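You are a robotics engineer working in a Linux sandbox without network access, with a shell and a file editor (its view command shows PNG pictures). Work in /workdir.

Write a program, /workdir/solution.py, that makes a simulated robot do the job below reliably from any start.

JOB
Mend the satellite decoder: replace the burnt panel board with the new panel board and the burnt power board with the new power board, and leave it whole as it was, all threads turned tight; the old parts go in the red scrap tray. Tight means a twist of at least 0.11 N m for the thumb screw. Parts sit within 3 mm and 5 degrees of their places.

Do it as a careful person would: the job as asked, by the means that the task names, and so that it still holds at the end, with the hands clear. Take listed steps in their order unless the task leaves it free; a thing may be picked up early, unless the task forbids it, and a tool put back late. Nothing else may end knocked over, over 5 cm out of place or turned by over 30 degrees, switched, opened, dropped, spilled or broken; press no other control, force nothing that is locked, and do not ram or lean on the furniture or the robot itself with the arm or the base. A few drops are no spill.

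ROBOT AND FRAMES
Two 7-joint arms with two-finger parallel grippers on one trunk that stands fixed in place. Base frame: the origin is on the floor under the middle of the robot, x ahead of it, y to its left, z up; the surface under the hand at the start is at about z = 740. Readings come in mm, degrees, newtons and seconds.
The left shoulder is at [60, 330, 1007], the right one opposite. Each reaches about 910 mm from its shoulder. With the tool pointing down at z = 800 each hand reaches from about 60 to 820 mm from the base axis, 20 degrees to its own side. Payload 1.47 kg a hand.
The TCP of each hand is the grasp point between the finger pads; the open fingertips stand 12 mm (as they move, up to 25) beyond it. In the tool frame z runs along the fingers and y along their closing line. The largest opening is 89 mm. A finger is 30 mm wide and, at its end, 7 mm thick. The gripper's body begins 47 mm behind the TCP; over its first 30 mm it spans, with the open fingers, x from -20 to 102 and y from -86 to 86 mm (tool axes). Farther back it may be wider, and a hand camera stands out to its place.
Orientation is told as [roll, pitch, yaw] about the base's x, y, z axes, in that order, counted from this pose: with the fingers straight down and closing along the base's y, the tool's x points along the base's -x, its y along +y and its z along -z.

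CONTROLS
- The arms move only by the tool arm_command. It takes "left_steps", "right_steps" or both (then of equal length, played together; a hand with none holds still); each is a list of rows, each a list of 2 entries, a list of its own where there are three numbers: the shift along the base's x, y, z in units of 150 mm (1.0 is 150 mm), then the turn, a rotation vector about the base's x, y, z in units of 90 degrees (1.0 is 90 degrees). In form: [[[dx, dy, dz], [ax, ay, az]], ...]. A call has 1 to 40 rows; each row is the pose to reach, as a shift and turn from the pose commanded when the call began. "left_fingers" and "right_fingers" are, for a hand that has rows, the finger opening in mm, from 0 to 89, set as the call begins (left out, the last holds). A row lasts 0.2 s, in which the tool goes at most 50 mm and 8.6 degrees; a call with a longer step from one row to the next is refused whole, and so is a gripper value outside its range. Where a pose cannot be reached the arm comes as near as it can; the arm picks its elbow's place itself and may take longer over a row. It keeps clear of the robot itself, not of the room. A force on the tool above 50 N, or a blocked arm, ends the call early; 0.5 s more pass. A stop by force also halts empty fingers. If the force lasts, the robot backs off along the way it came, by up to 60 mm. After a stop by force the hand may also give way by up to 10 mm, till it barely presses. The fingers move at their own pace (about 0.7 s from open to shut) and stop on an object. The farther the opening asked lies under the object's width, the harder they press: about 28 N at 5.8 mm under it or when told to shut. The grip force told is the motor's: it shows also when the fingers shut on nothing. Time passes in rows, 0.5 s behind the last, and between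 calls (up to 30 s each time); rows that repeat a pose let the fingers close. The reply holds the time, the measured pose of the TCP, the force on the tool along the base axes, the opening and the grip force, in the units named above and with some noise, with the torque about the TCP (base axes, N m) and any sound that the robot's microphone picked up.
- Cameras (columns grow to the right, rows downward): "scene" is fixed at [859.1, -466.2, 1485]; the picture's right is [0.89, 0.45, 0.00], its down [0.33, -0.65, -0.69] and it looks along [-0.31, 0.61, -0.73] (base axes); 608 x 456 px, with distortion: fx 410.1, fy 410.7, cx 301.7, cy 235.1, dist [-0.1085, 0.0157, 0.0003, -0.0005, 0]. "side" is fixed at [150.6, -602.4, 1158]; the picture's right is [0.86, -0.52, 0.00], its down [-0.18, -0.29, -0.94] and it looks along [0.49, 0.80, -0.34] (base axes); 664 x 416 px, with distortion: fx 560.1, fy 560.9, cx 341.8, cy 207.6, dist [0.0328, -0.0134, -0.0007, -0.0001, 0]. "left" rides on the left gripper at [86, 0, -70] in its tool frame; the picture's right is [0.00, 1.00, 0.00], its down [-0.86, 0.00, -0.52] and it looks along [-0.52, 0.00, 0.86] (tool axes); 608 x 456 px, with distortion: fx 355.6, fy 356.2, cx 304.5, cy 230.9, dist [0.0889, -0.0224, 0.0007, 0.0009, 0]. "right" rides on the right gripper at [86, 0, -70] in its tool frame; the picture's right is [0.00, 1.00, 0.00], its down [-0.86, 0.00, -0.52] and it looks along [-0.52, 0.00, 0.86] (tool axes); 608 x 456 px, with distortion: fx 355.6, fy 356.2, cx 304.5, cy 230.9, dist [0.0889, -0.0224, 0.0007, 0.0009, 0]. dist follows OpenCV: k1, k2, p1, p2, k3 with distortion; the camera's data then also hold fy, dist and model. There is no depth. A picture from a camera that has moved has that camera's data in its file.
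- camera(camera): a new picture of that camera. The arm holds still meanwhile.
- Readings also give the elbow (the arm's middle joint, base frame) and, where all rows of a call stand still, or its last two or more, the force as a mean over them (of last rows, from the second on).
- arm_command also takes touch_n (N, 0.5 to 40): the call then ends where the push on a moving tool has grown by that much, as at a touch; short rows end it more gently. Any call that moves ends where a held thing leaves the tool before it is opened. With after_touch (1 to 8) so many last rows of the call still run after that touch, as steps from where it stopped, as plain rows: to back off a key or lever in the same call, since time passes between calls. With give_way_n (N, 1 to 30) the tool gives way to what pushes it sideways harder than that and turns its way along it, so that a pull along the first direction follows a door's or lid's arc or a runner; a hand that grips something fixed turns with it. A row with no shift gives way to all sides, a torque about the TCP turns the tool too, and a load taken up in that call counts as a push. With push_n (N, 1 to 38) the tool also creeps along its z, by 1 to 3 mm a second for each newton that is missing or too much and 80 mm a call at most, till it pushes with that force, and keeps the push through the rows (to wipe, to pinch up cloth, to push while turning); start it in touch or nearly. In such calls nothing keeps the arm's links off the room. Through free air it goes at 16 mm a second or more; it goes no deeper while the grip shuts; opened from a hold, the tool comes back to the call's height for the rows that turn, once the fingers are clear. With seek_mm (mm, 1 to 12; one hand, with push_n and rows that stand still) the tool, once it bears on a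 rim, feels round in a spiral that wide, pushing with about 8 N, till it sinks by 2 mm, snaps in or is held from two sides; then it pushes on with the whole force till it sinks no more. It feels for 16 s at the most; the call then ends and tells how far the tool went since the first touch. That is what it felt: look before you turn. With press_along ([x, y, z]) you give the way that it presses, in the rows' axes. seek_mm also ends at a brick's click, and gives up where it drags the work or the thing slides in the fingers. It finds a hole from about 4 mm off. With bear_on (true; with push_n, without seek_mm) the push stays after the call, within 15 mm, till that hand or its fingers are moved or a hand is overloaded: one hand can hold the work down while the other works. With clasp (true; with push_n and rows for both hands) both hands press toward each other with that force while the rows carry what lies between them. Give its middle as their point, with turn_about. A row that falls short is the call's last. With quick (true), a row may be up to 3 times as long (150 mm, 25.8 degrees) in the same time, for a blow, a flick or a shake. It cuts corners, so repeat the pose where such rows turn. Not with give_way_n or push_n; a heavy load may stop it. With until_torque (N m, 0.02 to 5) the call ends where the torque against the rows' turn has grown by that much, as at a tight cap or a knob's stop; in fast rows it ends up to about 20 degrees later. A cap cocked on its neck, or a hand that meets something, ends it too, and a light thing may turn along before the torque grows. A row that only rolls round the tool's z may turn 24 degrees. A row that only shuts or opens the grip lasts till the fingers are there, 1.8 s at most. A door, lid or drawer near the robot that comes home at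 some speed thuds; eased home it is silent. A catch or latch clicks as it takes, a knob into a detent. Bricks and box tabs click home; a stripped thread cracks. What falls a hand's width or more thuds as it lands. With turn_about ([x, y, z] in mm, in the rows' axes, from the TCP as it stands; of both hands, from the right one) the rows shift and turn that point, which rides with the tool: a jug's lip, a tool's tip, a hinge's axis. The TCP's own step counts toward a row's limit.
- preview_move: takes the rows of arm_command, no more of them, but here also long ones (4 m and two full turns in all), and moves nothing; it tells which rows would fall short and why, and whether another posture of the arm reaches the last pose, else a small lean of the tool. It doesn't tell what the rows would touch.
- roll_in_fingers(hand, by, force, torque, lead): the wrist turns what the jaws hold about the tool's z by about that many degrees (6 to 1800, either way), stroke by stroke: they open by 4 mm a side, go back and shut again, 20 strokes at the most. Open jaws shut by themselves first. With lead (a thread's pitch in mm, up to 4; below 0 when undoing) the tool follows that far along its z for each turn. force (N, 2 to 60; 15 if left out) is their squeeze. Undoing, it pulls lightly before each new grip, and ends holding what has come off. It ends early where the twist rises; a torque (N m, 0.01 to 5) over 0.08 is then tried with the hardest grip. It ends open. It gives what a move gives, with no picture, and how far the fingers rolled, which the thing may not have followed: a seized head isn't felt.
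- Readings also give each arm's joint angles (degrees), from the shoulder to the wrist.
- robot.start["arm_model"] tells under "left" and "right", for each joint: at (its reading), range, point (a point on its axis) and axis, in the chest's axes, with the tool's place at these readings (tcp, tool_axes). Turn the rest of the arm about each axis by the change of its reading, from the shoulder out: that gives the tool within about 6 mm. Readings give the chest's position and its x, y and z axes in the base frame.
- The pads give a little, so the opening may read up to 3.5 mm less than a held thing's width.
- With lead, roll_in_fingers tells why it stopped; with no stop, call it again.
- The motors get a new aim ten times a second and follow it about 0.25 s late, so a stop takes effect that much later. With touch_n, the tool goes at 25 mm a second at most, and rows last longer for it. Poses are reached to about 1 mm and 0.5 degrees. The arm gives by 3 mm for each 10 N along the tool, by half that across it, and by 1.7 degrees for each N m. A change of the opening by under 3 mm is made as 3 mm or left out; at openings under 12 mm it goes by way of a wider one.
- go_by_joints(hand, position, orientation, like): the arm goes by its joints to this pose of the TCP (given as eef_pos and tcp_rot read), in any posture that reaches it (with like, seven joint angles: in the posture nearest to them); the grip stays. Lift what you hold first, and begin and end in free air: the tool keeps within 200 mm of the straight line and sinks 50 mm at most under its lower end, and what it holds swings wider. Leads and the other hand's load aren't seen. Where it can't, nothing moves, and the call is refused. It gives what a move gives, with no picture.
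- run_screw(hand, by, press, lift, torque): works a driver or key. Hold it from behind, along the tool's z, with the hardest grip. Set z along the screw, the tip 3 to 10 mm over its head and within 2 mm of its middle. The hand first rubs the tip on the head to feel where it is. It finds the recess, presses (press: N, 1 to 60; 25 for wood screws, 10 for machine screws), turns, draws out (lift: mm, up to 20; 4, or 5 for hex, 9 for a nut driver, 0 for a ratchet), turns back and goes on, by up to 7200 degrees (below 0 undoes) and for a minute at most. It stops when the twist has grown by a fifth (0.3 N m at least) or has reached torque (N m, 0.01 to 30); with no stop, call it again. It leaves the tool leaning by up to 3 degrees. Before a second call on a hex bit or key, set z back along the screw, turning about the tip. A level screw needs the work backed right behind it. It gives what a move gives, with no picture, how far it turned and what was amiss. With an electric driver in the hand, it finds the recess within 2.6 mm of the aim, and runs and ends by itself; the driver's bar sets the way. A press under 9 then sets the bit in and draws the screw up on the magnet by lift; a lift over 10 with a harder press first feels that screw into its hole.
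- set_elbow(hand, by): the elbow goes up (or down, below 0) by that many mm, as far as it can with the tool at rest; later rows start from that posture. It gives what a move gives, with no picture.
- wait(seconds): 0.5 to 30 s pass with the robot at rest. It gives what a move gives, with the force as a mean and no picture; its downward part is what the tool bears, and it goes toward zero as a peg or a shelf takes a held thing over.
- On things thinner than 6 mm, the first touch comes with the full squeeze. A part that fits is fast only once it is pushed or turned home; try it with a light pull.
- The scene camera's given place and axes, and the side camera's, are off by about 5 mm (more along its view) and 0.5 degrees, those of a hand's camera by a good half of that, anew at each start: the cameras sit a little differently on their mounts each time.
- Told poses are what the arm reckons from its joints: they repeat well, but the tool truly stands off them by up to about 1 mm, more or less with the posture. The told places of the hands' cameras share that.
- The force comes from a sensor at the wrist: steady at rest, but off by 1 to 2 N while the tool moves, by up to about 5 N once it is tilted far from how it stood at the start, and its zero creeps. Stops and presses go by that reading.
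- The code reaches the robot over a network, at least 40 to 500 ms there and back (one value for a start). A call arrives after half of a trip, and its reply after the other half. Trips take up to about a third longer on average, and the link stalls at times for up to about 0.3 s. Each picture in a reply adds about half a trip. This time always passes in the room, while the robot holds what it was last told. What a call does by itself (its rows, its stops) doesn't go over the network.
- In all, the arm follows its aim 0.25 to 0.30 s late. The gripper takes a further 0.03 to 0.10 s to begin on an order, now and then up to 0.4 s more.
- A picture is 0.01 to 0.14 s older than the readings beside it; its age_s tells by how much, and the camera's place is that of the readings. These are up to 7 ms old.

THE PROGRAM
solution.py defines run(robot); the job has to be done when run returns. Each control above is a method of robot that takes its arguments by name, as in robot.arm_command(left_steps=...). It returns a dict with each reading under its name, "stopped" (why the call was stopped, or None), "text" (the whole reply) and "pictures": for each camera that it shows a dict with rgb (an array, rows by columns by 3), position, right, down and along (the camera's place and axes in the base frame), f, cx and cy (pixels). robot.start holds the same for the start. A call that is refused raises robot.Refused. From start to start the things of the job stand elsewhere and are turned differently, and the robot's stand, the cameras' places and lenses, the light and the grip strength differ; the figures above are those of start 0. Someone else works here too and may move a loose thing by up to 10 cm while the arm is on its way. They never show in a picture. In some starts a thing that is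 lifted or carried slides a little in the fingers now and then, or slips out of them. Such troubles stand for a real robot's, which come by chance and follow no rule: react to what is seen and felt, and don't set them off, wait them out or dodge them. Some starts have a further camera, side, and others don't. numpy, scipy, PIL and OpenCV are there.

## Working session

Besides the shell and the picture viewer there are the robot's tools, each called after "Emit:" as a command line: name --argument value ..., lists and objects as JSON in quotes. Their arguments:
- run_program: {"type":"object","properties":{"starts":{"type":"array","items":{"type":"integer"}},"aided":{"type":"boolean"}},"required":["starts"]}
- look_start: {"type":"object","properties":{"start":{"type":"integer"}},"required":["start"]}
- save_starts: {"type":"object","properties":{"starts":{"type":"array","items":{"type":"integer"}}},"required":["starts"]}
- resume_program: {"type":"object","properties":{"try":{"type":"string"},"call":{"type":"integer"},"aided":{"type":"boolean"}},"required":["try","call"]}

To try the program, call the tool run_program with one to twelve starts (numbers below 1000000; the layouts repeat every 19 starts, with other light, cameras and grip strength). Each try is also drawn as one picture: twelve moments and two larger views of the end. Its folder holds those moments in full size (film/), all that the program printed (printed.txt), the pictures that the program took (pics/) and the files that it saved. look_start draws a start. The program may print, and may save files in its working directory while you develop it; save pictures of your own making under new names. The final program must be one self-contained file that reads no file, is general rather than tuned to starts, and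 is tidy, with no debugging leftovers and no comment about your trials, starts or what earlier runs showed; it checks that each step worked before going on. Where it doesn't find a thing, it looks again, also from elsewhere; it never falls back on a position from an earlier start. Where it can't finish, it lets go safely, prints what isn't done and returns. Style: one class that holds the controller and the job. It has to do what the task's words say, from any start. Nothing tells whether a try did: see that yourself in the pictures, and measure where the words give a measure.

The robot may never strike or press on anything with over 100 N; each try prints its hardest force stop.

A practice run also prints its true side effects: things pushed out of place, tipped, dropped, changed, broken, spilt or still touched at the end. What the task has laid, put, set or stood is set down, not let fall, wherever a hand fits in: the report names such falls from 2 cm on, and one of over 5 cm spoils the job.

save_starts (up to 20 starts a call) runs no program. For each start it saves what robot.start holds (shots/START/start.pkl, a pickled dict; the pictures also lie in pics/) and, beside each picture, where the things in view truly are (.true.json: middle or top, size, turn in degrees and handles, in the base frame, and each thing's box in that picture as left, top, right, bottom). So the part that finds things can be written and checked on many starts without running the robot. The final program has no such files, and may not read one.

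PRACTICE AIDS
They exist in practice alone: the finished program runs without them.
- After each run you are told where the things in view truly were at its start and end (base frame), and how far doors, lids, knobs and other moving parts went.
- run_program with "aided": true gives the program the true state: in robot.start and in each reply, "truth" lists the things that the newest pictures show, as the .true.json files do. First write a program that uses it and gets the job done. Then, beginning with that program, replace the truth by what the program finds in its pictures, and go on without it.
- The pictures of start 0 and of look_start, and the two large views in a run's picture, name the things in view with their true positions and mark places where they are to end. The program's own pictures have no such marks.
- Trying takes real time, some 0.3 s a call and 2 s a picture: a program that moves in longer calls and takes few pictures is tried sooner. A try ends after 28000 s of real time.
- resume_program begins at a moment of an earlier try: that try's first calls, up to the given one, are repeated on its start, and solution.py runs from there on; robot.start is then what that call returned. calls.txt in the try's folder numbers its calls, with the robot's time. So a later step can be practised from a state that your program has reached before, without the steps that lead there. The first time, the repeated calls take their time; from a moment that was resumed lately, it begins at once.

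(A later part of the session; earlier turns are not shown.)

```bash
cd /workdir && cat dev/wrap.py; grep -n "STEP\|step" runs/028_start33/log.txt | head -30; ls runs/028_start33/state_*
```

```text
# ======================= development wrapper =======================
import pickle, sys, base64, zlib, traceback
np.set_printoptions(precision=1, suppress=True, linewidth=200)
LOG = open("log.txt", "w")
def log(*a): print(*a, file=LOG, flush=True)
def desc(P): return f"{P[:3,3]} yaw {yaw_of(P):.1f} tilt {turn_of(turn(z=-yaw_of(P))@P)[:2]}"
def stack():
    f = sys._getframe(2); n = []
    while f and f.f_code.co_name != 'attempt':
        if f.f_code.co_name not in ('command', 'follow'): n.append(f.f_code.co_name)
        f = f.f_back
    return '>'.join(n[::-1][-3:])
class Spy:
    def __init__(s, r): s.r = r; s.start = r.start; s.Refused = r.Refused; s.n = FIRST; s.truth = {}
    def __getattr__(s, name):
        def call(**a):
            try: o = getattr(s.r, name)(**a)
            except s.Refused as e: s.n += 1; log(s.n, stack(), 'REFUSED', e); raise
            s.n += 1
            if name == 'camera': log(s.n, 'pic', a['camera'])
            else:
                h = a.get('hand') or ('left' if 'left_steps' in a else 'right')
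                extra = [l for l in o['text'].split('\n') if not l.startswith(('left_', 'right_', 'chest', 'clock', 'left joints', 'right joints', 'stopped', 'stops so'))]
                st = (o['stopped'] or '').replace('the force on the tool changed by as much as was asked', 'TOUCH')
                log(s.n, f"t{o['clock']:.0f}", stack(), h[0], *o[h+'_eef_pos'], '|', *np.round(o[h+'_tcp_rot']).astype(int), 'F', *o[h+'_wrist_force'], 'Tz', o[h+'_wrist_torque'][2], 'w', o[h+'_grip_width'], round(o[h+'_grasp_force']), 'q', round(o[h+'_joint angles'][2]), round(o[h+'_joint angles'][6]), 'TOUCH' if 'TOUCH' in st else st[:200], *extra)
            t = o.get('truth') or []
            seen = {}
            for x in (t['things'] if isinstance(t, dict) else t):
                if x.get('centre'): seen.setdefault(x['name'], []).append((*x['centre'], x.get('yaw'), x.get('tilt')))
            for k, v in seen.items():
                if not set(v) <= s.truth.get(k, set()): log('      T', k, v); s.truth[k] = set(v)
            return o
        return call
def keep(kind, views, things):
    vs = [SimpleNamespace(**{**vars(v), 'image': np.clip(v.image, 0, 255).astype(np.uint8), 'open': v.open > .5}) for v in views]
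    open(f'f_{SPY.n:03d}.pkl', 'wb').write(zlib.compress(pickle.dumps((kind, vs, things)), 1))
_fit, _recognise = fit, recognise
def fit(views, things, *a):
    before = [t.pose.copy() for t in things]; eyes = [v.eye.copy() for v in views]
    m = _fit(views, things, *a); who = sys._getframe(1).f_code.co_name
    if who != 'recognise':
        for t, b in zip(things, before):
            t.before = b
            if t.slack is not FIXED: d = inverse(b) @ t.pose; log('   fit', who, f'{t.score:.2f}', desc(t.pose), 'moved', d[:3, 3], turn_of(d))
        for v, e in zip(views, eyes): v.before = e
        if who == 'calibrate': log('   mount', m[:3, 3], turn_of(m) * 10)
        if who == 'measure': log('   rel', desc(inverse(things[1].pose) @ things[0].pose))
        keep(who, views, things)
    return m
def recognise(view, item, poses, *a):
    t = _recognise(view, item, poses, *a)
    log('   recognise', item.name, len(poses), t and (f'{t.score:.2f} {speckle(view, item, t.pose):.2f} ' + desc(t.pose)))
    keep(item.name, [view], [t] if t else []); return t
class Stop(Exception): pass
class Dev(Mender):
    first = troubles = 0
    def steps(s): return super().steps()[s.first:LAST]
    def attempt(s, name, *a):
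        names = [x[0] for x in Mender.steps(s)]
        if name in names[:-1]:
            st = {k: v for k, v in vars(s).items() if k != 'robot'}; st['first'] = names.index(name); st['troubles'] = 0
            open(f'state_{SPY.n}.pkl', 'wb').write(zlib.compress(pickle.dumps(st), 1))
        log('=====', name, SPY.n)
        def action(*b):
            try: a[0](*b)
            except Exception as e: log('!!!!!', SPY.n, repr(e)); raise
        ok = super().attempt(name, action, *a[1:])
        s.troubles += not ok
        if s.troubles > TROUBLES: raise Stop
        return ok
def run(robot):
    global SPY
    SPY = Spy(robot)
    if STATE:
        m = Dev.__new__(Dev); vars(m).update(pickle.loads(zlib.decompress(base64.b64decode(STATE)))); m.robot = SPY
        fresh = Mender.__new__(Mender); arm_of_ = globals()['arm_of']; globals()['arm_of'] = lambda *a: None; Mender.__init__(fresh, SPY)
        for k, v in vars(fresh).items(): vars(m).setdefault(k, v)
        for old, new in zip(m.parts, fresh.parts):
            for k, v in vars(new).items():
                if k not in vars(old) or k not in ('pose', 'view', 'inside', 'grip', 'in_hand') and not (k == 'shape' and old is m.case): setattr(old, k, v)
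    else: m = Dev(SPY)
    try: m.mend()
    except Stop: print('stopped')
    except Exception: log(traceback.format_exc()); print(traceback.format_exc()[-120:])
    print('clock', m.reading['clock'], 'calls', SPY.n)
runs/028_start33/state_0.pkl
runs/028_start33/state_115.pkl
runs/028_start33/state_133.pkl
runs/028_start33/state_168.pkl
runs/028_start33/state_201.pkl
runs/028_start33/state_217.pkl
runs/028_start33/state_243.pkl
runs/028_start33/state_277.pkl
runs/028_start33/state_308.pkl
runs/028_start33/state_32.pkl
runs/028_start33/state_337.pkl
runs/028_start33/state_366.pkl
runs/028_start33/state_41.pkl
runs/028_start33/state_9.pkl
runs/028_start33/state_95.pkl
```

```bash
cd /workdir && W=170 dev/lg 028_start33 243 310
```

```text
 fit measure 0.97 [468.6 34.4 755.8] yaw -89.8 tilt [ 0.2 -0. ] moved [ 0.2 -0.1 0.2] [ 0.1 -0. 0.2]
 fit measure 0.98 [450. -20.4 740.4] yaw -89.9 tilt [0.1 0.1] moved [ 0. -0.5 -0. ] [-0. 0.1 0.1]
 rel [-54.8 18.7 15.4] yaw 0.1 tilt [ 0.1 -0.1]
===== put the cover back 243
244 t505 travel>swing l 471.6 391.9 1107.5 | 0 18 45 F -0.3 -0.1 -0.4 Tz 0.01 w 35.9 0 q -7 -149 
245 t507 travel>swing r 628.0 -55.6 1009.6 | 0 0 90 F -0.7 0.4 0.3 Tz -0.01 w 88.8 0 q -1 116 
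 recognise cover 4 1.00 0.22 [624.7 -18.8 730. ] yaw -90.0 tilt [ 0. -0.]
247 t511 travel>swing r 447.3 -57.4 1004.6 | 0 0 90 F -1.1 0.2 0.3 Tz -0.02 w 88.8 0 q 2 125 
 recognise decoder 4 0.93 0.35 [449.6 -20.4 740. ] yaw -89.7 tilt [ 0. -0.]
249 t515 travel>swing r 624.7 -18.7 902.4 | 0 0 90 F -0.9 0.3 -0.1 Tz -0.01 w 88.8 0 q 0 119 
 fit confirm 1.00 [625.2 -18.9 730.5] yaw -90.0 tilt [ 0. -0.1] moved [0. 0.5 0.5] [ 0. -0.1 0.1]
 fit confirm 1.00 [625.3 -18.8 730.6] yaw -90.0 tilt [ 0.1 -0.2] moved [-0. 0.1 0.1] [ 0. -0. -0.]
251 t517 pick>move r 625.3 -18.4 836.1 | 0 0 90 F -1.0 0.0 0.4 Tz -0.01 w 64.0 0 q 0 119 
252 t520 pick>feel r 625.5 -18.8 803.8 | 0 0 90 F -1.0 0.3 0.3 Tz -0.01 w 64.0 0 q -1 119 
253 t522 take_hold>set_fingers r 625.4 -18.8 803.9 | 0 0 90 F -1.2 0.1 0.2 Tz -0.13 w 40.0 28 q -1 119 
 T vented cover [(627, -18, 765, -90, 0)]
254 t523 carry>move r 625.0 -19.1 830.1 | 0 0 90 F -1.2 0.3 -2.4 Tz -0.01 w 40.0 28 q -1 119 
 T vented cover [(627, -18, 791, -90, 0)]
 T thumb screw [(683, 79, 806, -54, 0), (683, -116, 806, -49, 0)]
255 t524 line_up>carry r 624.9 -19.1 829.2 | 0 0 90 F -1.0 0.0 -2.2 Tz -0.01 w 40.0 28 q 0 118 
 T vented cover [(627, -18, 790, -90, 1)]
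 T thumb screw [(682, 80, 805, -54, 1), (684, -115, 804, -49, 1)]
256 t530 travel>swing l 439.4 200.1 994.3 | 0 -22 -60 F 0.2 -0.1 -1.1 Tz 0.01 w 35.9 0 q 1 119 
 T thumb screw [(682, 80, 806, -54, 1), (683, -116, 804, -49, 1)]
257 t532 look>set_fingers l 440.0 199.7 994.3 | 0 -22 -60 F 0.2 0.2 -1.4 Tz 0.0 w 88.8 0 q 1 119 
 fit measure 0.86 [624.1 -17.8 755.7] yaw -89.6 tilt [-0.2 1. ] moved [-1.3 -0.6 -0.4] [-0.1 1. -0.1]
 fit measure 0.85 [449.9 -20.1 740.1] yaw -89.7 tilt [0. 0.] moved [-0.3 0.3 0.1] [ 0. 0. -0.]
 rel [ -1.5 174.2 15.5] yaw 0.1 tilt [-0.2 1. ]
260 t534 slide_cover>move r 610.0 -20.0 829.9 | 0 1 90 F -0.9 0.1 -2.3 Tz -0.01 w 40.0 28 q -1 120 
 T vented cover [(612, -20, 790, -90, 1)]
 T thumb screw [(667, 79, 805, -54, 1), (668, -117, 807, -49, 1)]
 T thumb screw [(667, 79, 804, -54, 1), (668, -117, 807, -49, 1)]
 fit measure 0.97 [609.7 -20. 756.5] yaw -89.7 tilt [ 0.1 -0.2] moved [ 0. -0.1 0.3] [-0.1 -0.1 -0. ]
 fit measure 0.82 [450.1 -19.7 740.3] yaw -89.7 tilt [0. 0.] moved [-0.4 0.3 0.2] [ 0. 0. -0.]
 rel [ 1. 159.6 16.2] yaw 0.0 tilt [ 0.1 -0.2]
263 t536 slide_cover>move r 570.5 -18.7 829.3 | 0 1 90 F -0.1 0.4 -2.0 Tz -0.12 w 40.0 28 q -1 122 
 T decoder base [(442, -18, 763, -85, 0)]
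 T new power board [(454, 38, 766, -85, 0)]
 T new panel board [(391, -23, 765, -84, 2)]
 T vented cover [(573, -18, 790, -90, 0)]
 T link plug [(412, -61, 773, -85, 0)]
 T thumb screw [(628, 80, 805, -54, 0), (628, -116, 805, -49, 0)]
 T thumb screw [(628, 80, 805, -54, 0), (629, -116, 805, -49, 0)]
 fit measure 1.00 [570.1 -18.3 755.8] yaw -90.0 tilt [-0. 0.3] moved [ 0.3 -0. -0.1] [-0.1 -0. -0.1]
 fit measure 0.70 [450.2 -19.6 740.3] yaw -89.7 tilt [0. 0.] moved [-0. 0.1 0.1] [-0. 0. 0.]
 rel [ -0.7 119.9 15.5] yaw -0.3 tilt [-0. 0.2]
266 t540 slide_cover>move r 453.5 -19.7 829.3 | 0 1 90 F 0.0 1.0 -2.0 Tz -0.17 w 40.0 28 q 1 130 
 T decoder base [(384, -24, 763, -54, 0)]
 T new power board [(366, 30, 766, -54, 0)]
 T new panel board [(343, -54, 765, -54, 2)]
 T vented cover [(456, -19, 790, -90, 0)]
 T link plug [(379, -77, 773, -54, 0)]
 T thumb screw [(512, 78, 804, -55, 0), (511, -117, 805, -50, 0)]
267 t541 seat>move r 452.1 -19.4 828.9 | 0 1 90 F 1.1 1.6 0.4 Tz -0.32 w 40.0 28 q 1 130 
 T decoder base [(383, -24, 763, -54, 0)]
 T new power board [(365, 30, 766, -54, 0)]
 T new panel board [(342, -55, 765, -53, 2)]
 T vented cover [(454, -19, 790, -90, 1)]
 T link plug [(379, -77, 773, -53, 0)]
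 T thumb screw [(510, 79, 804, -55, 1), (510, -117, 806, -49, 1)]
 T decoder base [(383, -24, 763, -53, 0)]
 T new power board [(364, 30, 766, -53, 0)]
 T vented cover [(454, -19, 789, -90, 1)]
 T thumb screw [(510, 79, 804, -54, 1), (510, -117, 805, -49, 1)]
 fit measure 0.89 [451.6 -19.5 755.3] yaw -90.1 tilt [ 0.1 -0.1] moved [-0.1 -0.3 -0.1] [-0.1 0.1 -0.4]
 fit measure 0.03 [450.2 -19.6 740.3] yaw -89.7 tilt [0. 0.] moved [-0. 0. -0.] [ 0. -0. -0.]
 rel [-0.1 1.4 15. ] yaw -0.4 tilt [ 0.1 -0.2]
!!!!! 269 RuntimeError('the decoder is not where it was')
===== draw the hands clear 269
270 t542 clear_hands>set_fingers l 440.0 199.8 994.4 | 0 -22 -60 F 0.1 0.1 -1.3 Tz 0.01 w 88.8 0 q 1 119 
 T thumb screw [(510, 79, 803, -54, 1), (510, -117, 805, -49, 1)]
271 t548 travel>swing l 472.7 391.8 1107.1 | 0 18 45 F 0.1 -0.1 -0.4 Tz 0.01 w 88.8 0 q -10 -149 
 T thumb screw [(510, 79, 803, -54, 1), (510, -117, 806, -49, 1)]
272 t550 carry>move r 451.8 -20.1 860.6 | 0 1 91 F -1.0 0.4 -2.5 Tz -0.01 w 40.0 28 q 1 129 
 T decoder base [(382, -25, 763, -53, 0)]
 T new power board [(363, 29, 766, -53, 0)]
 T new panel board [(341, -55, 765, -53, 2)]
 T vented cover [(454, -20, 821, -90, 0)]
 T thumb screw [(509, 79, 836, -54, 0), (511, -117, 837, -49, 0)]
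273 t555 clear_hands>carry r 625.8 -19.3 828.7 | 0 1 90 F -1.0 0.2 -2.4 Tz -0.01 w 40.0 28 q -2 118 
 T vented cover [(628, -18, 789, -90, 0)]
 T thumb screw [(684, 79, 804, -54, 0), (684, -116, 805, -49, 0)]
274 t558 set_down>lower r 625.4 -17.8 804.2 | 0 1 90 F -0.9 0.4 -2.1 Tz -0.01 w 40.0 28 q -2 118 TOUCH
 T vented cover [(628, -17, 765, -90, 0)]
 T thumb screw [(683, 81, 780, -54, 0), (684, -115, 780, -49, 0)]
275 t559 let_go>set_fingers r 625.5 -17.8 804.2 | 0 1 90 F -1.0 0.3 0.1 Tz -0.01 w 63.6 0 q -2 118 
 T vented cover [(628, -17, 764, -90, 0)]
 T thumb screw [(683, 81, 779, -54, 0), (684, -115, 779, -49, 0)]
276 t560 rise>move r 625.3 -18.8 890.1 | 0 1 90 F -0.9 0.1 0.1 Tz 0.0 w 63.6 0 q -2 118 
277 t566 travel>swing r 471.6 -392.3 1107.5 | 0 18 -45 F -1.2 0.1 0.1 Tz -0.04 w 63.6 0 q 1 -148 
===== put the cover back 277
278 t569 travel>swing r 608.3 15.2 1009.5 | 0 0 -60 F -0.6 0.2 0.3 Tz 0.0 w 63.6 0 q 0 -88 
279 t570 look>set_fingers r 608.5 14.3 1009.1 | 0 0 -60 F -1.0 0.1 0.1 Tz 0.0 w 88.4 0 q 0 -88 
 recognise cover 4 0.94 0.27 [626.4 -18.2 731.7] yaw -90.1 tilt [ 0.9 -1. ]
281 t574 travel>swing r 428.7 11.9 1004.7 | 0 0 -60 F -0.9 0.1 0.2 Tz 0.0 w 88.4 0 q 4 -77 
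 recognise decoder 4 0.93 0.33 [381.4 -26.4 740. ] yaw -53.3 tilt [-0. -0.]
283 t577 travel>swing r 360.3 4.4 1004.1 | 0 0 -60 F -0.9 0.2 0.2 Tz -0.01 w 88.4 0 q 7 -72 
 recognise decoder 4 0.93 0.35 [381.5 -26.6 740. ] yaw -53.3 tilt [ 0. -0.]
285 t581 travel>swing r 623.6 -15.1 905.5 | 1 -1 -90 F -1.0 0.2 -0.1 Tz 0.0 w 88.4 0 q -1 -60 
 fit confirm 0.83 [626.1 -18. 730.1] yaw -90.2 tilt [ 0.3 -0.8] moved [-0.3 -0.3 -1.5] [-0.7 0.2 -0.1]
 fit confirm 0.79 [626.2 -17.9 730.1] yaw -90.2 tilt [ 0.2 -0.8] moved [-0.1 0.1 -0.1] [-0. -0. 0.]
287 t584 pick>move r 625.8 -16.0 834.6 | 0 -1 -90 F -0.8 0.2 0.2 Tz 0.0 w 63.6 0 q 0 -60 
288 t587 pick>feel r 625.8 -17.0 802.7 | 0 -1 -90 F -1.0 0.1 0.1 Tz 0.0 w 63.6 0 q 0 -60 
289 t589 take_hold>set_fingers r 625.8 -17.8 802.5 | 0 -1 -90 F -1.1 -0.2 1.3 Tz 0.07 w 40.0 28 q 0 -60 
 T vented cover [(628, -18, 765, -90, 0)]
 T thumb screw [(684, 80, 780, -55, 0), (683, -116, 780, -49, 0)]
290 t590 carry>move r 626.3 -17.3 830.4 | 0 -1 -90 F -0.9 0.1 -2.4 Tz 0.0 w 40.0 27 q 0 -60 
 T vented cover [(628, -17, 792, -90, 0)]
 T thumb screw [(685, 80, 807, -55, 0), (684, -115, 807, -49, 0)]
291 t594 line_up>carry r 522.1 76.9 828.7 | 0 0 -53 F -1.0 0.3 -2.5 Tz 0.01 w 40.0 28 q 10 -81 
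 T vented cover [(523, 79, 791, -53, 1)]
 T thumb screw [(510, 190, 806, -17, 1), (627, 34, 804, -12, 1)]
292 t601 travel>swing l 300.4 209.6 994.4 | 0 -22 -60 F 0.7 -0.2 -1.1 Tz -0.01 w 88.8 0 q 1 128 
 T vented cover [(524, 79, 791, -53, 1)]
 fit measure 0.99 [521.7 77.8 756.7] yaw -53.4 tilt [-0.7 0.3] moved [-0.2 0.2 0.5] [-0.6 0.4 -0.1]
 fit measure 0.97 [382. -26.5 740.1] yaw -53.3 tilt [ 0. -0.] moved [0.2 0.5 0.1] [ 0. -0. 0.]
 rel [ 0. 174.3 16.6] yaw -0.1 tilt [-0.7 0.4]
295 t603 slide_cover>move r 509.6 68.6 827.5 | 1 0 -53 F -1.2 0.2 -2.5 Tz -0.01 w 40.0 28 q 10 -80 
 T vented cover [(511, 70, 790, -53, 1)]
 T thumb screw [(497, 182, 805, -17, 1), (615, 25, 804, -12, 1)]
 T thumb screw [(498, 182, 806, -17, 1), (615, 25, 805, -12, 1)]
 T vented cover [(512, 70, 790, -53, 1)]
 T thumb screw [(498, 182, 806, -17, 1), (615, 26, 805, -12, 1)]
 fit measure 1.00 [510. 69.8 755.9] yaw -53.3 tilt [ 0.1 -0. ] moved [-0.2 -0.1 0.3] [0. 0. 0.]
 fit measure 0.98 [382.2 -26.3 740.1] yaw -53.3 tilt [ 0. -0.1] moved [0. 0.2 0. ] [ 0. -0. 0.]
 rel [ -0.5 159.9 15.7] yaw -0.1 tilt [0.1 0.1]
298 t605 slide_cover>move r 477.8 44.6 828.2 | 1 0 -54 F 0.0 1.6 -2.3 Tz -0.21 w 40.0 27 q 11 -80 
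 T decoder base [(374, -29, 763, -48, 0)]
 T new power board [(351, 23, 766, -48, 0)]
 T new panel board [(336, -63, 765, -48, 2)]
 T vented cover [(480, 46, 790, -54, 1)]
 T link plug [(375, -82, 773, -48, 0)]
 T thumb screw [(467, 158, 807, -18, 1), (583, 1, 805, -13, 1)]
 fit measure 0.93 [478.5 45.9 756.4] yaw -53.9 tilt [ 0.2 -0. ] moved [ 0. 0.2 -0.2] [ 0. -0. -0.1]
 fit measure 0.49 [382.2 -26.3 740.1] yaw -53.2 tilt [ 0. -0.1] moved [0. 0. 0.] [-0. -0. 0.]
 rel [ -0.3 120.4 16.3] yaw -0.6 tilt [0.2 0. ]
!!!!! 300 RuntimeError('the decoder is not where it was')
===== draw the hands clear 300
301 t607 clear_hands>set_fingers l 300.6 209.6 994.4 | 0 -22 -60 F 0.6 -0.1 -1.2 Tz -0.01 w 88.8 0 q 1 128 
302 t613 travel>swing l 472.5 392.0 1106.6 | 0 18 45 F -0.2 0.1 -0.1 Tz 0.03 w 88.8 0 q -6 -148 
 T thumb screw [(467, 158, 807, -18, 1), (583, 1, 806, -13, 1)]
303 t614 carry>move r 477.6 43.7 858.3 | 1 0 -53 F -0.9 0.3 -2.4 Tz 0.0 w 40.0 28 q 11 -80 
 T new power board [(350, 23, 766, -48, 0)]
 T vented cover [(480, 46, 820, -53, 1)]
 T thumb screw [(466, 157, 836, -18, 1), (583, 1, 835, -12, 1)]
304 t617 clear_hands>carry r 522.1 77.8 827.1 | 1 0 -53 F -1.0 0.0 -2.3 Tz 0.0 w 40.0 28 q 8 -81 
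 T vented cover [(524, 80, 789, -53, 1)]
 T thumb screw [(510, 191, 805, -18, 1), (627, 35, 804, -12, 1)]
305 t620 set_down>lower r 522.3 77.3 802.7 | 0 -1 -53 F -1.2 0.2 -2.0 Tz -0.02 w 40.0 28 q 8 -81 TOUCH
 T vented cover [(524, 79, 765, -53, 0)]
 T thumb screw [(511, 191, 780, -18, 0), (628, 34, 780, -12, 0)]
306 t621 let_go>set_fingers r 522.5 77.4 802.9 | 0 -1 -53 F -0.9 0.1 0.4 Tz 0.0 w 63.6 0 q 8 -81 
 T vented cover [(524, 79, 764, -53, 0)]
 T thumb screw [(511, 191, 779, -18, 0), (628, 34, 779, -12, 0)]
307 t622 rise>move r 522.0 76.9 889.4 | 1 -1 -53 F -1.0 0.0 0.3 Tz 0.0 w 63.6 0 q 10 -81 
308 t624 travel>swing r 472.1 -391.9 1107.7 | 0 18 -45 F -1.2 0.1 0.5 Tz -0.03 w 63.6 0 q -4 -148 
===== put the cover back 308
309 t627 travel>swing r 506.1 111.8 1009.4 | 0 0 -60 F -1.1 -0.1 0.1 Tz 0.0 w 63.6 0 q 2 -75 
310 t628 look>set_fingers r 505.8 111.4 1009.7 | 0 0 -60 F -0.9 -0.1 0.1 Tz 0.0 w 88.4 0 q 2 -75 
```

```bash
cd /workdir && for s in 33 34 19 20 25 27 12; do echo "== $s"; grep -E "T decoder base|put the cover back|fit calibrate|mount" runs/028_start$s/log.txt | awk '/put the cover back/{exit} {print}' | tail -6 | cut -c1-140; done; cat dev/zoom.py dev/show.py
```

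```text
== 33
      T decoder base [(452.0, -20.0, 763.0, -90.0, 0)]
      T decoder base [(451.0, -19.0, 763.0, -90.0, 0)]
      T decoder base [(451.0, -20.0, 763.0, -90.0, 0)]
      T decoder base [(451.0, -19.0, 763.0, -90.0, 0)]
      T decoder base [(452.0, -19.0, 763.0, -90.0, 0)]
      T decoder base [(451.0, -19.0, 763.0, -90.0, 0)]
== 34
   mount [ 0.8 -1.2 -0.8] [-0.2 -0.2 -0.2]
      T decoder base [(451.0, -19.0, 763.0, -89.0, 0)]
      T decoder base [(451.0, -19.0, 763.0, -90.0, 0)]
      T decoder base [(450.0, -19.0, 763.0, -89.0, 0)]
      T decoder base [(451.0, -19.0, 763.0, -90.0, 0)]
      T decoder base [(450.0, -19.0, 763.0, -90.0, 0)]
== 19
      T decoder base [(427.0, -21.0, 763.0, -90.0, 0)]
      T decoder base [(428.0, -21.0, 763.0, -90.0, 0)]
      T decoder base [(428.0, -20.0, 764.0, -89.0, 0)]
      T decoder base [(428.0, -20.0, 763.0, -90.0, 0)]
      T decoder base [(428.0, -21.0, 763.0, -90.0, 0)]
      T decoder base [(429.0, -21.0, 763.0, -89.0, 0)]
== 20
      T decoder base [(453.0, -21.0, 763.0, -90.0, 0)]
      T decoder base [(452.0, -22.0, 763.0, -90.0, 0)]
      T decoder base [(453.0, -22.0, 763.0, -90.0, 0)]
      T decoder base [(452.0, -22.0, 763.0, -90.0, 0)]
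      T decoder base [(453.0, -22.0, 763.0, -90.0, 0)]
      T decoder base [(453.0, -23.0, 763.0, -90.0, 0)]
== 25
      T decoder base [(452.0, -73.0, 764.0, -90.0, 0)]
      T decoder base [(451.0, -73.0, 763.0, -90.0, 0)]
   fit calibrate 1.00 [450.2 -72.2 740. ] yaw -90.0 tilt [0. 0.] moved [-1.2  1.4  0. ] [0. 0. 0.]
   mount [ 1.7 -2.2 -0.3] [-1.9  0.  -0.1]
      T decoder base [(452.0, -73.0, 763.0, -91.0, 0)]
      T decoder base [(452.0, -73.0, 763.0, -90.0, 0)]
== 27
   fit calibrate 1.00 [449.8 -20.6 740. ] yaw -89.6 tilt [ 0. -0.] moved [ 1.8 -0.8 -0. ] [ 0.  -0.   0.2]
   mount [-0.5  3.3 -0.1] [-2.1 -0.2 -0. ]
      T decoder base [(452.0, -21.0, 763.0, -90.0, 0)]
      T decoder base [(452.0, -20.0, 763.0, -90.0, 0)]
      T decoder base [(452.0, -21.0, 763.0, -90.0, 0)]
      T decoder base [(451.0, -21.0, 763.0, -90.0, 0)]
== 12
      T decoder base [(453.0, 16.0, 763.0, -90.0, 0)]
      T decoder base [(453.0, 15.0, 763.0, -90.0, 0)]
      T decoder base [(452.0, 15.0, 763.0, -90.0, 0)]
      T decoder base [(453.0, 15.0, 763.0, -90.0, 0)]
      T decoder base [(452.0, 15.0, 763.0, -90.0, 0)]
      T decoder base [(452.0, 14.0, 763.0, -90.0, 0)]
from show import *
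def zoom(v,T,t=0,size=(600,450),marks=True):
    px=project(v,apply(T[t].pose,T[t].shape.corners.reshape(-1,3)))[0]; px=np.clip(px,0,(607,455)); c=(px.min(0)+px.max(0))/2; e=px.max(0)-px.min(0)+30
    k=int(np.clip(min(size[0]/e[0],size[1]/e[1]),1,8))
    im=draw(v,T if marks else [],k); im=cv2.copyMakeBorder(im,size[1],size[1],size[0],size[0],cv2.BORDER_CONSTANT)
    x,y=(c*k+np.array(size)/2).astype(int); return im[y:y+size[1],x:x+size[0]]
if __name__=='__main__':
    ims=[];L=[]
    for a in sys.argv[1:]:
        if 'start' in a: run=a; continue
        n,*vs=a.split(':'); kind,V,T=getf(run,n)
        for i,v in enumerate(V):
            if vs and str(i) not in vs[0]: continue
            ims.append(zoom(v,T,marks=not(vs and 'n' in vs[0]))); L.append(f'{run} {a} {kind} '+' '.join(f'{t.score:.2f}' for t in T))
    sheet(ims,3 if len(ims)!=4 and len(ims)>2 else 2,'a',L)
from vt import *
import zlib
def getf(run,n):
    kind,V,T=pickle.loads(zlib.decompress(open(f'/workdir/runs/{run}/f_{int(n):03d}.pkl','rb').read()))
    for v in V: v.image=v.image.astype(np.float32); v.open=v.open.astype(np.float32)
    return kind,V,T
if __name__=='__main__':
    ims=[];L=[]
    for a in sys.argv[1:]:
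        if 'start' in a: run=a; continue
        kind,V,T=getf(run,a)
        for v in V: ims.append(draw(v,T)); L.append(f'{run} {a} {kind} '+' '.join(f'{t.score:.2f}' for t in T))
    sheet(ims,3 if len(ims)!=4 and len(ims)>2 else 2,'a',L)
```

```bash
cd /workdir && grep -n -B7 -A14 '!!!!!' runs/028_start12/log.txt | grep -vE " pic |thumb|T decoder|T link" | cut -c1-170 | head -70; echo; grep -n -B6 -A16 -m2 '!!!!!' runs/028_start22/log.txt | grep -vE " pic |thumb|T decoder|T link" | cut -c1-170 | head -70
```

```text
278-157 t361 put_in>hand_over>move l 395.1 249.2 877.5 | -45 0 -15 F 0.7 -0.4 -0.2 Tz -0.07 w 42.0 0 q -2 129 
279-      T new panel board [(420.0, 169.0, 806.0, -16.0, 45)]
280-158 t362 travel>rise>move l 395.1 249.9 889.6 | -45 0 -15 F 0.7 -0.4 -0.4 Tz -0.09 w 42.0 0 q -3 130 
281-      T new panel board [(420.0, 168.0, 806.0, -16.0, 45)]
282-159 t368 park>travel>swing l 471.9 392.6 1107.4 | 0 18 45 F 0.8 -0.7 -0.4 Tz -0.05 w 42.0 0 q -6 -149 
283-160 t373 seat>line_up>carry r 406.2 16.1 843.9 | 0 0 90 F -0.1 0.1 -0.2 Tz -0.01 w 0.0 23 q -61 114 stopped in row 18 (right hand): the held thing left the tool; the 
284-      T new panel board [(431.0, 12.0, 764.0, -105.0, 175)]
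285:!!!!! 160 RuntimeError('the right hand has no proper hold of the new panel board')
286-===== draw the hands clear 160
287-161 t374 action>clear_hands>set_fingers l 471.9 392.5 1107.3 | 0 18 45 F 0.8 -0.5 -0.4 Tz -0.04 w 56.0 0 q -6 -149 
288-162 t375 clear_hands>let_go>set_fingers r 406.0 16.0 843.8 | 0 0 90 F 0.0 0.0 0.0 Tz 0.0 w 12.8 0 q -61 114 
289-163 t376 let_go>rise>move r 406.7 15.9 890.1 | 0 0 90 F -0.2 -0.1 -0.3 Tz -0.01 w 12.8 0 q -66 118 
290-164 t382 park>travel>swing r 472.1 -392.8 1106.7 | 0 18 -45 F 0.0 0.6 0.1 Tz 0.01 w 12.8 0 q -22 -149 
291-===== fit the new panel board 164
292-165 t385 look>travel>swing l 401.2 14.0 905.8 | 0 0 60 F 0.9 -0.8 -0.1 Tz 0.01 w 56.0 0 q 3 -77 
293-166 t386 inspect>look>set_fingers l 401.5 14.6 905.2 | 0 0 60 F 0.7 -0.6 -0.2 Tz 0.0 w 88.7 0 q 3 -77 
295-   recognise new panel board 5 1.00 0.14 [427.3  11.7 762. ] yaw 75.4 tilt [ 0. -0.]
296-168 t393 pick>travel>swing l 427.4 11.4 895.9 | 0 0 -105 F 0.8 -0.5 -0.4 Tz 0.0 w 88.7 0 q -4 116 
298-   fit confirm 0.94 [428.3  12.  759.6] yaw 75.4 tilt [ 1.  -0.1] moved [ 0.6 -0.9 -2.4] [ 1.  -0.1  0. ]
299-   fit confirm 0.84 [425.7   5.4 759.6] yaw 76.4 tilt [ 1.  -0.1] moved [-7.1  0.9  0. ] [0. 0. 1.]

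267-154 t380 put_in>hand_over>move l 385.0 251.7 848.7 | -45 0 -15 F 0.1 0.6 -0.3 Tz 0.0 w 41.9 0 q -18 125 
268-155 t381 travel>rise>move l 385.1 251.6 889.9 | -45 0 -15 F -0.1 0.2 -0.5 Tz 0.0 w 41.9 0 q -18 131 
269-156 t387 park>travel>swing l 471.6 392.1 1106.8 | 0 18 45 F 0.1 -0.1 -0.5 Tz 0.0 w 41.9 0 q -20 -149 
270-157 t392 seat>line_up>carry r 345.0 -75.4 844.3 | -1 0 91 F 0.3 0.6 -0.5 Tz 0.01 w 0.0 23 q 55 -19 stopped in row 19 (right hand): the held thing left the tool; the c
271-      T new panel board [(369.0, -46.0, 763.0, -83.0, 90)]
272-      T burnt power board [(409.0, -23.0, 766.0, -90.0, 0)]
273:!!!!! 157 RuntimeError('the right hand has no proper hold of the new panel board')
274-===== draw the hands clear 157
275-158 t393 action>clear_hands>set_fingers l 471.7 391.8 1106.7 | 0 18 45 F 0.2 0.5 -0.7 Tz 0.0 w 56.1 0 q -20 -149 
276-159 t394 clear_hands>let_go>set_fingers r 345.1 -75.5 844.3 | -1 0 91 F 0.6 0.5 -0.6 Tz 0.02 w 12.9 0 q 55 -19 
277-160 t396 let_go>rise>move r 344.5 -75.6 889.8 | -1 0 91 F 0.3 0.2 -0.3 Tz 0.01 w 12.9 0 q 60 -23 
278-161 t401 park>travel>swing r 471.8 -392.6 1107.4 | 0 18 -45 F 0.6 -0.3 -0.3 Tz 0.02 w 12.9 0 q 5 -148 
279-===== fit the new panel board 161
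280-162 t403 look>travel>swing l 341.3 -76.8 905.8 | 0 0 60 F 0.5 0.1 -0.5 Tz -0.01 w 56.1 0 q 3 -64 
281-163 t405 inspect>look>set_fingers l 341.3 -76.6 905.6 | 0 0 60 F 0.6 0.2 -0.5 Tz -0.01 w 88.8 0 q 3 -64 
283-   recognise new panel board 5 0.95 0.25 [372.5 -52.7 755.8] yaw -78.6 tilt [90. -0.]
284-165 t412 pick>travel>swing l 364.1 -8.5 890.2 | 0 0 -79 F 0.1 -0.2 -0.7 Tz -0.02 w 88.8 0 q -6 149 
286-   fit confirm 0.89 [371.  -48.1 756.3] yaw -81.5 tilt [89.6 -4.4] moved [-4.9  0.5  0.6] [-0.4 -2.9  5.6]
287-   fit confirm 0.97 [369.7 -48.  756.3] yaw -83.1 tilt [89.6 -4.4] moved [-0.3  0.   1.3] [-0.2 -1.6 -0. ]
288-167 t415 put_in>pick>move l 363.6 1.9 802.6 | 0 -5 -83 F 0.3 0.1 -0.5 Tz -0.02 w 41.6 0 q -5 137 
289-168 t416 put_in>pick>feel l 363.7 0.2 791.3 | 0 -5 -83 F 0.2 0.4 0.0 Tz -0.02 w 41.6 0 q -4 136 TOUCH
290:!!!!! 168 RuntimeError('something is in the way of the fingers at the new panel board')
291-===== draw the hands clear 168
292-169 t418 action>clear_hands>set_fingers l 363.7 0.4 791.3 | 0 -6 -83 F 0.5 0.1 -0.8 Tz -0.02 w 55.4 0 q -4 135 
293-170 t419 action>clear_hands>move l 363.1 5.8 850.5 | 0 -6 -83 F 0.8 0.3 -0.3 Tz -0.02 w 55.4 0 q -5 138 
294-171 t420 travel>rise>move l 363.1 6.2 890.4 | 0 -6 -83 F 0.4 0.3 -0.8 Tz -0.02 w 55.4 0 q -5 139 
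295-172 t427 park>travel>swing l 472.2 392.6 1106.6 | 0 18 45 F 0.1 0.4 -0.3 Tz 0.0 w 55.4 0 q -3 -149 
296-173 t428 action>clear_hands>set_fingers r 472.0 -392.1 1107.3 | 0 18 -45 F 0.4 0.0 -0.3 Tz 0.02 w 26.7 0 q 5 -148 
297-===== fit the new panel board 173
298-174 t430 look>travel>swing l 368.7 -48.9 900.1 | 0 0 60 F 0.3 0.1 -0.4 Tz -0.01 w 55.4 0 q 3 -69 
299-175 t432 inspect>look>set_fingers l 368.5 -49.2 900.1 | 0 0 60 F 0.5 0.1 -0.4 Tz -0.01 w 88.8 0 q 3 -69 
301-   recognise new panel board 5 0.93 0.28 [371.3 -52.5 755.8] yaw 99.4 tilt [90.  0.]
302-177 t440 pick>travel>swing l 363.9 -8.4 889.9 | 0 0 -81 F 0.4 0.2 -0.4 Tz -0.01 w 88.8 0 q -4 147 
304-   fit confirm 0.89 [370.7 -48.5 753.9] yaw 98.3 tilt [90.   2.6] moved [ 4.  -1.9  0.1] [ 0.1 -1.1 -3.3]
305-   fit confirm 0.96 [369.4 -48.6 753.9] yaw 96.8 tilt [90.   2.6] moved [ 0.1  0.  -1.4] [ 0.1 -1.5  0. ]
306-179 t442 put_in>pick>move l 364.2 -0.5 802.5 | 0 -3 -83 F 0.6 0.2 -0.4 Tz -0.01 w 42.2 0 q 1 141 
```

```bash
cd /workdir/dev && ls ../runs/028_start12/f_1[5-9]* | tr '\n' ' '; python zoom.py 028_start12 167:0n 169:0n 028_start22 164:0n 166:0n 028_start19 $(grep -A60 "fit the new panel" ../runs/028_start19/log.txt | grep -B1 "fit measure" | grep " pic " | head -1 | cut -d' ' -f1):01n && echo ok
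```

```text
../runs/028_start12/f_152.pkl ../runs/028_start12/f_167.pkl ../runs/028_start12/f_169.pkl ../runs/028_start12/f_180.pkl ../runs/028_start12/f_183.pkl ../runs/028_start12/f_188.pkl ../runs/028_start12/f_191.pkl ../runs/028_start12/f_193.pkl ../runs/028_start12/f_195.pkl ok
```

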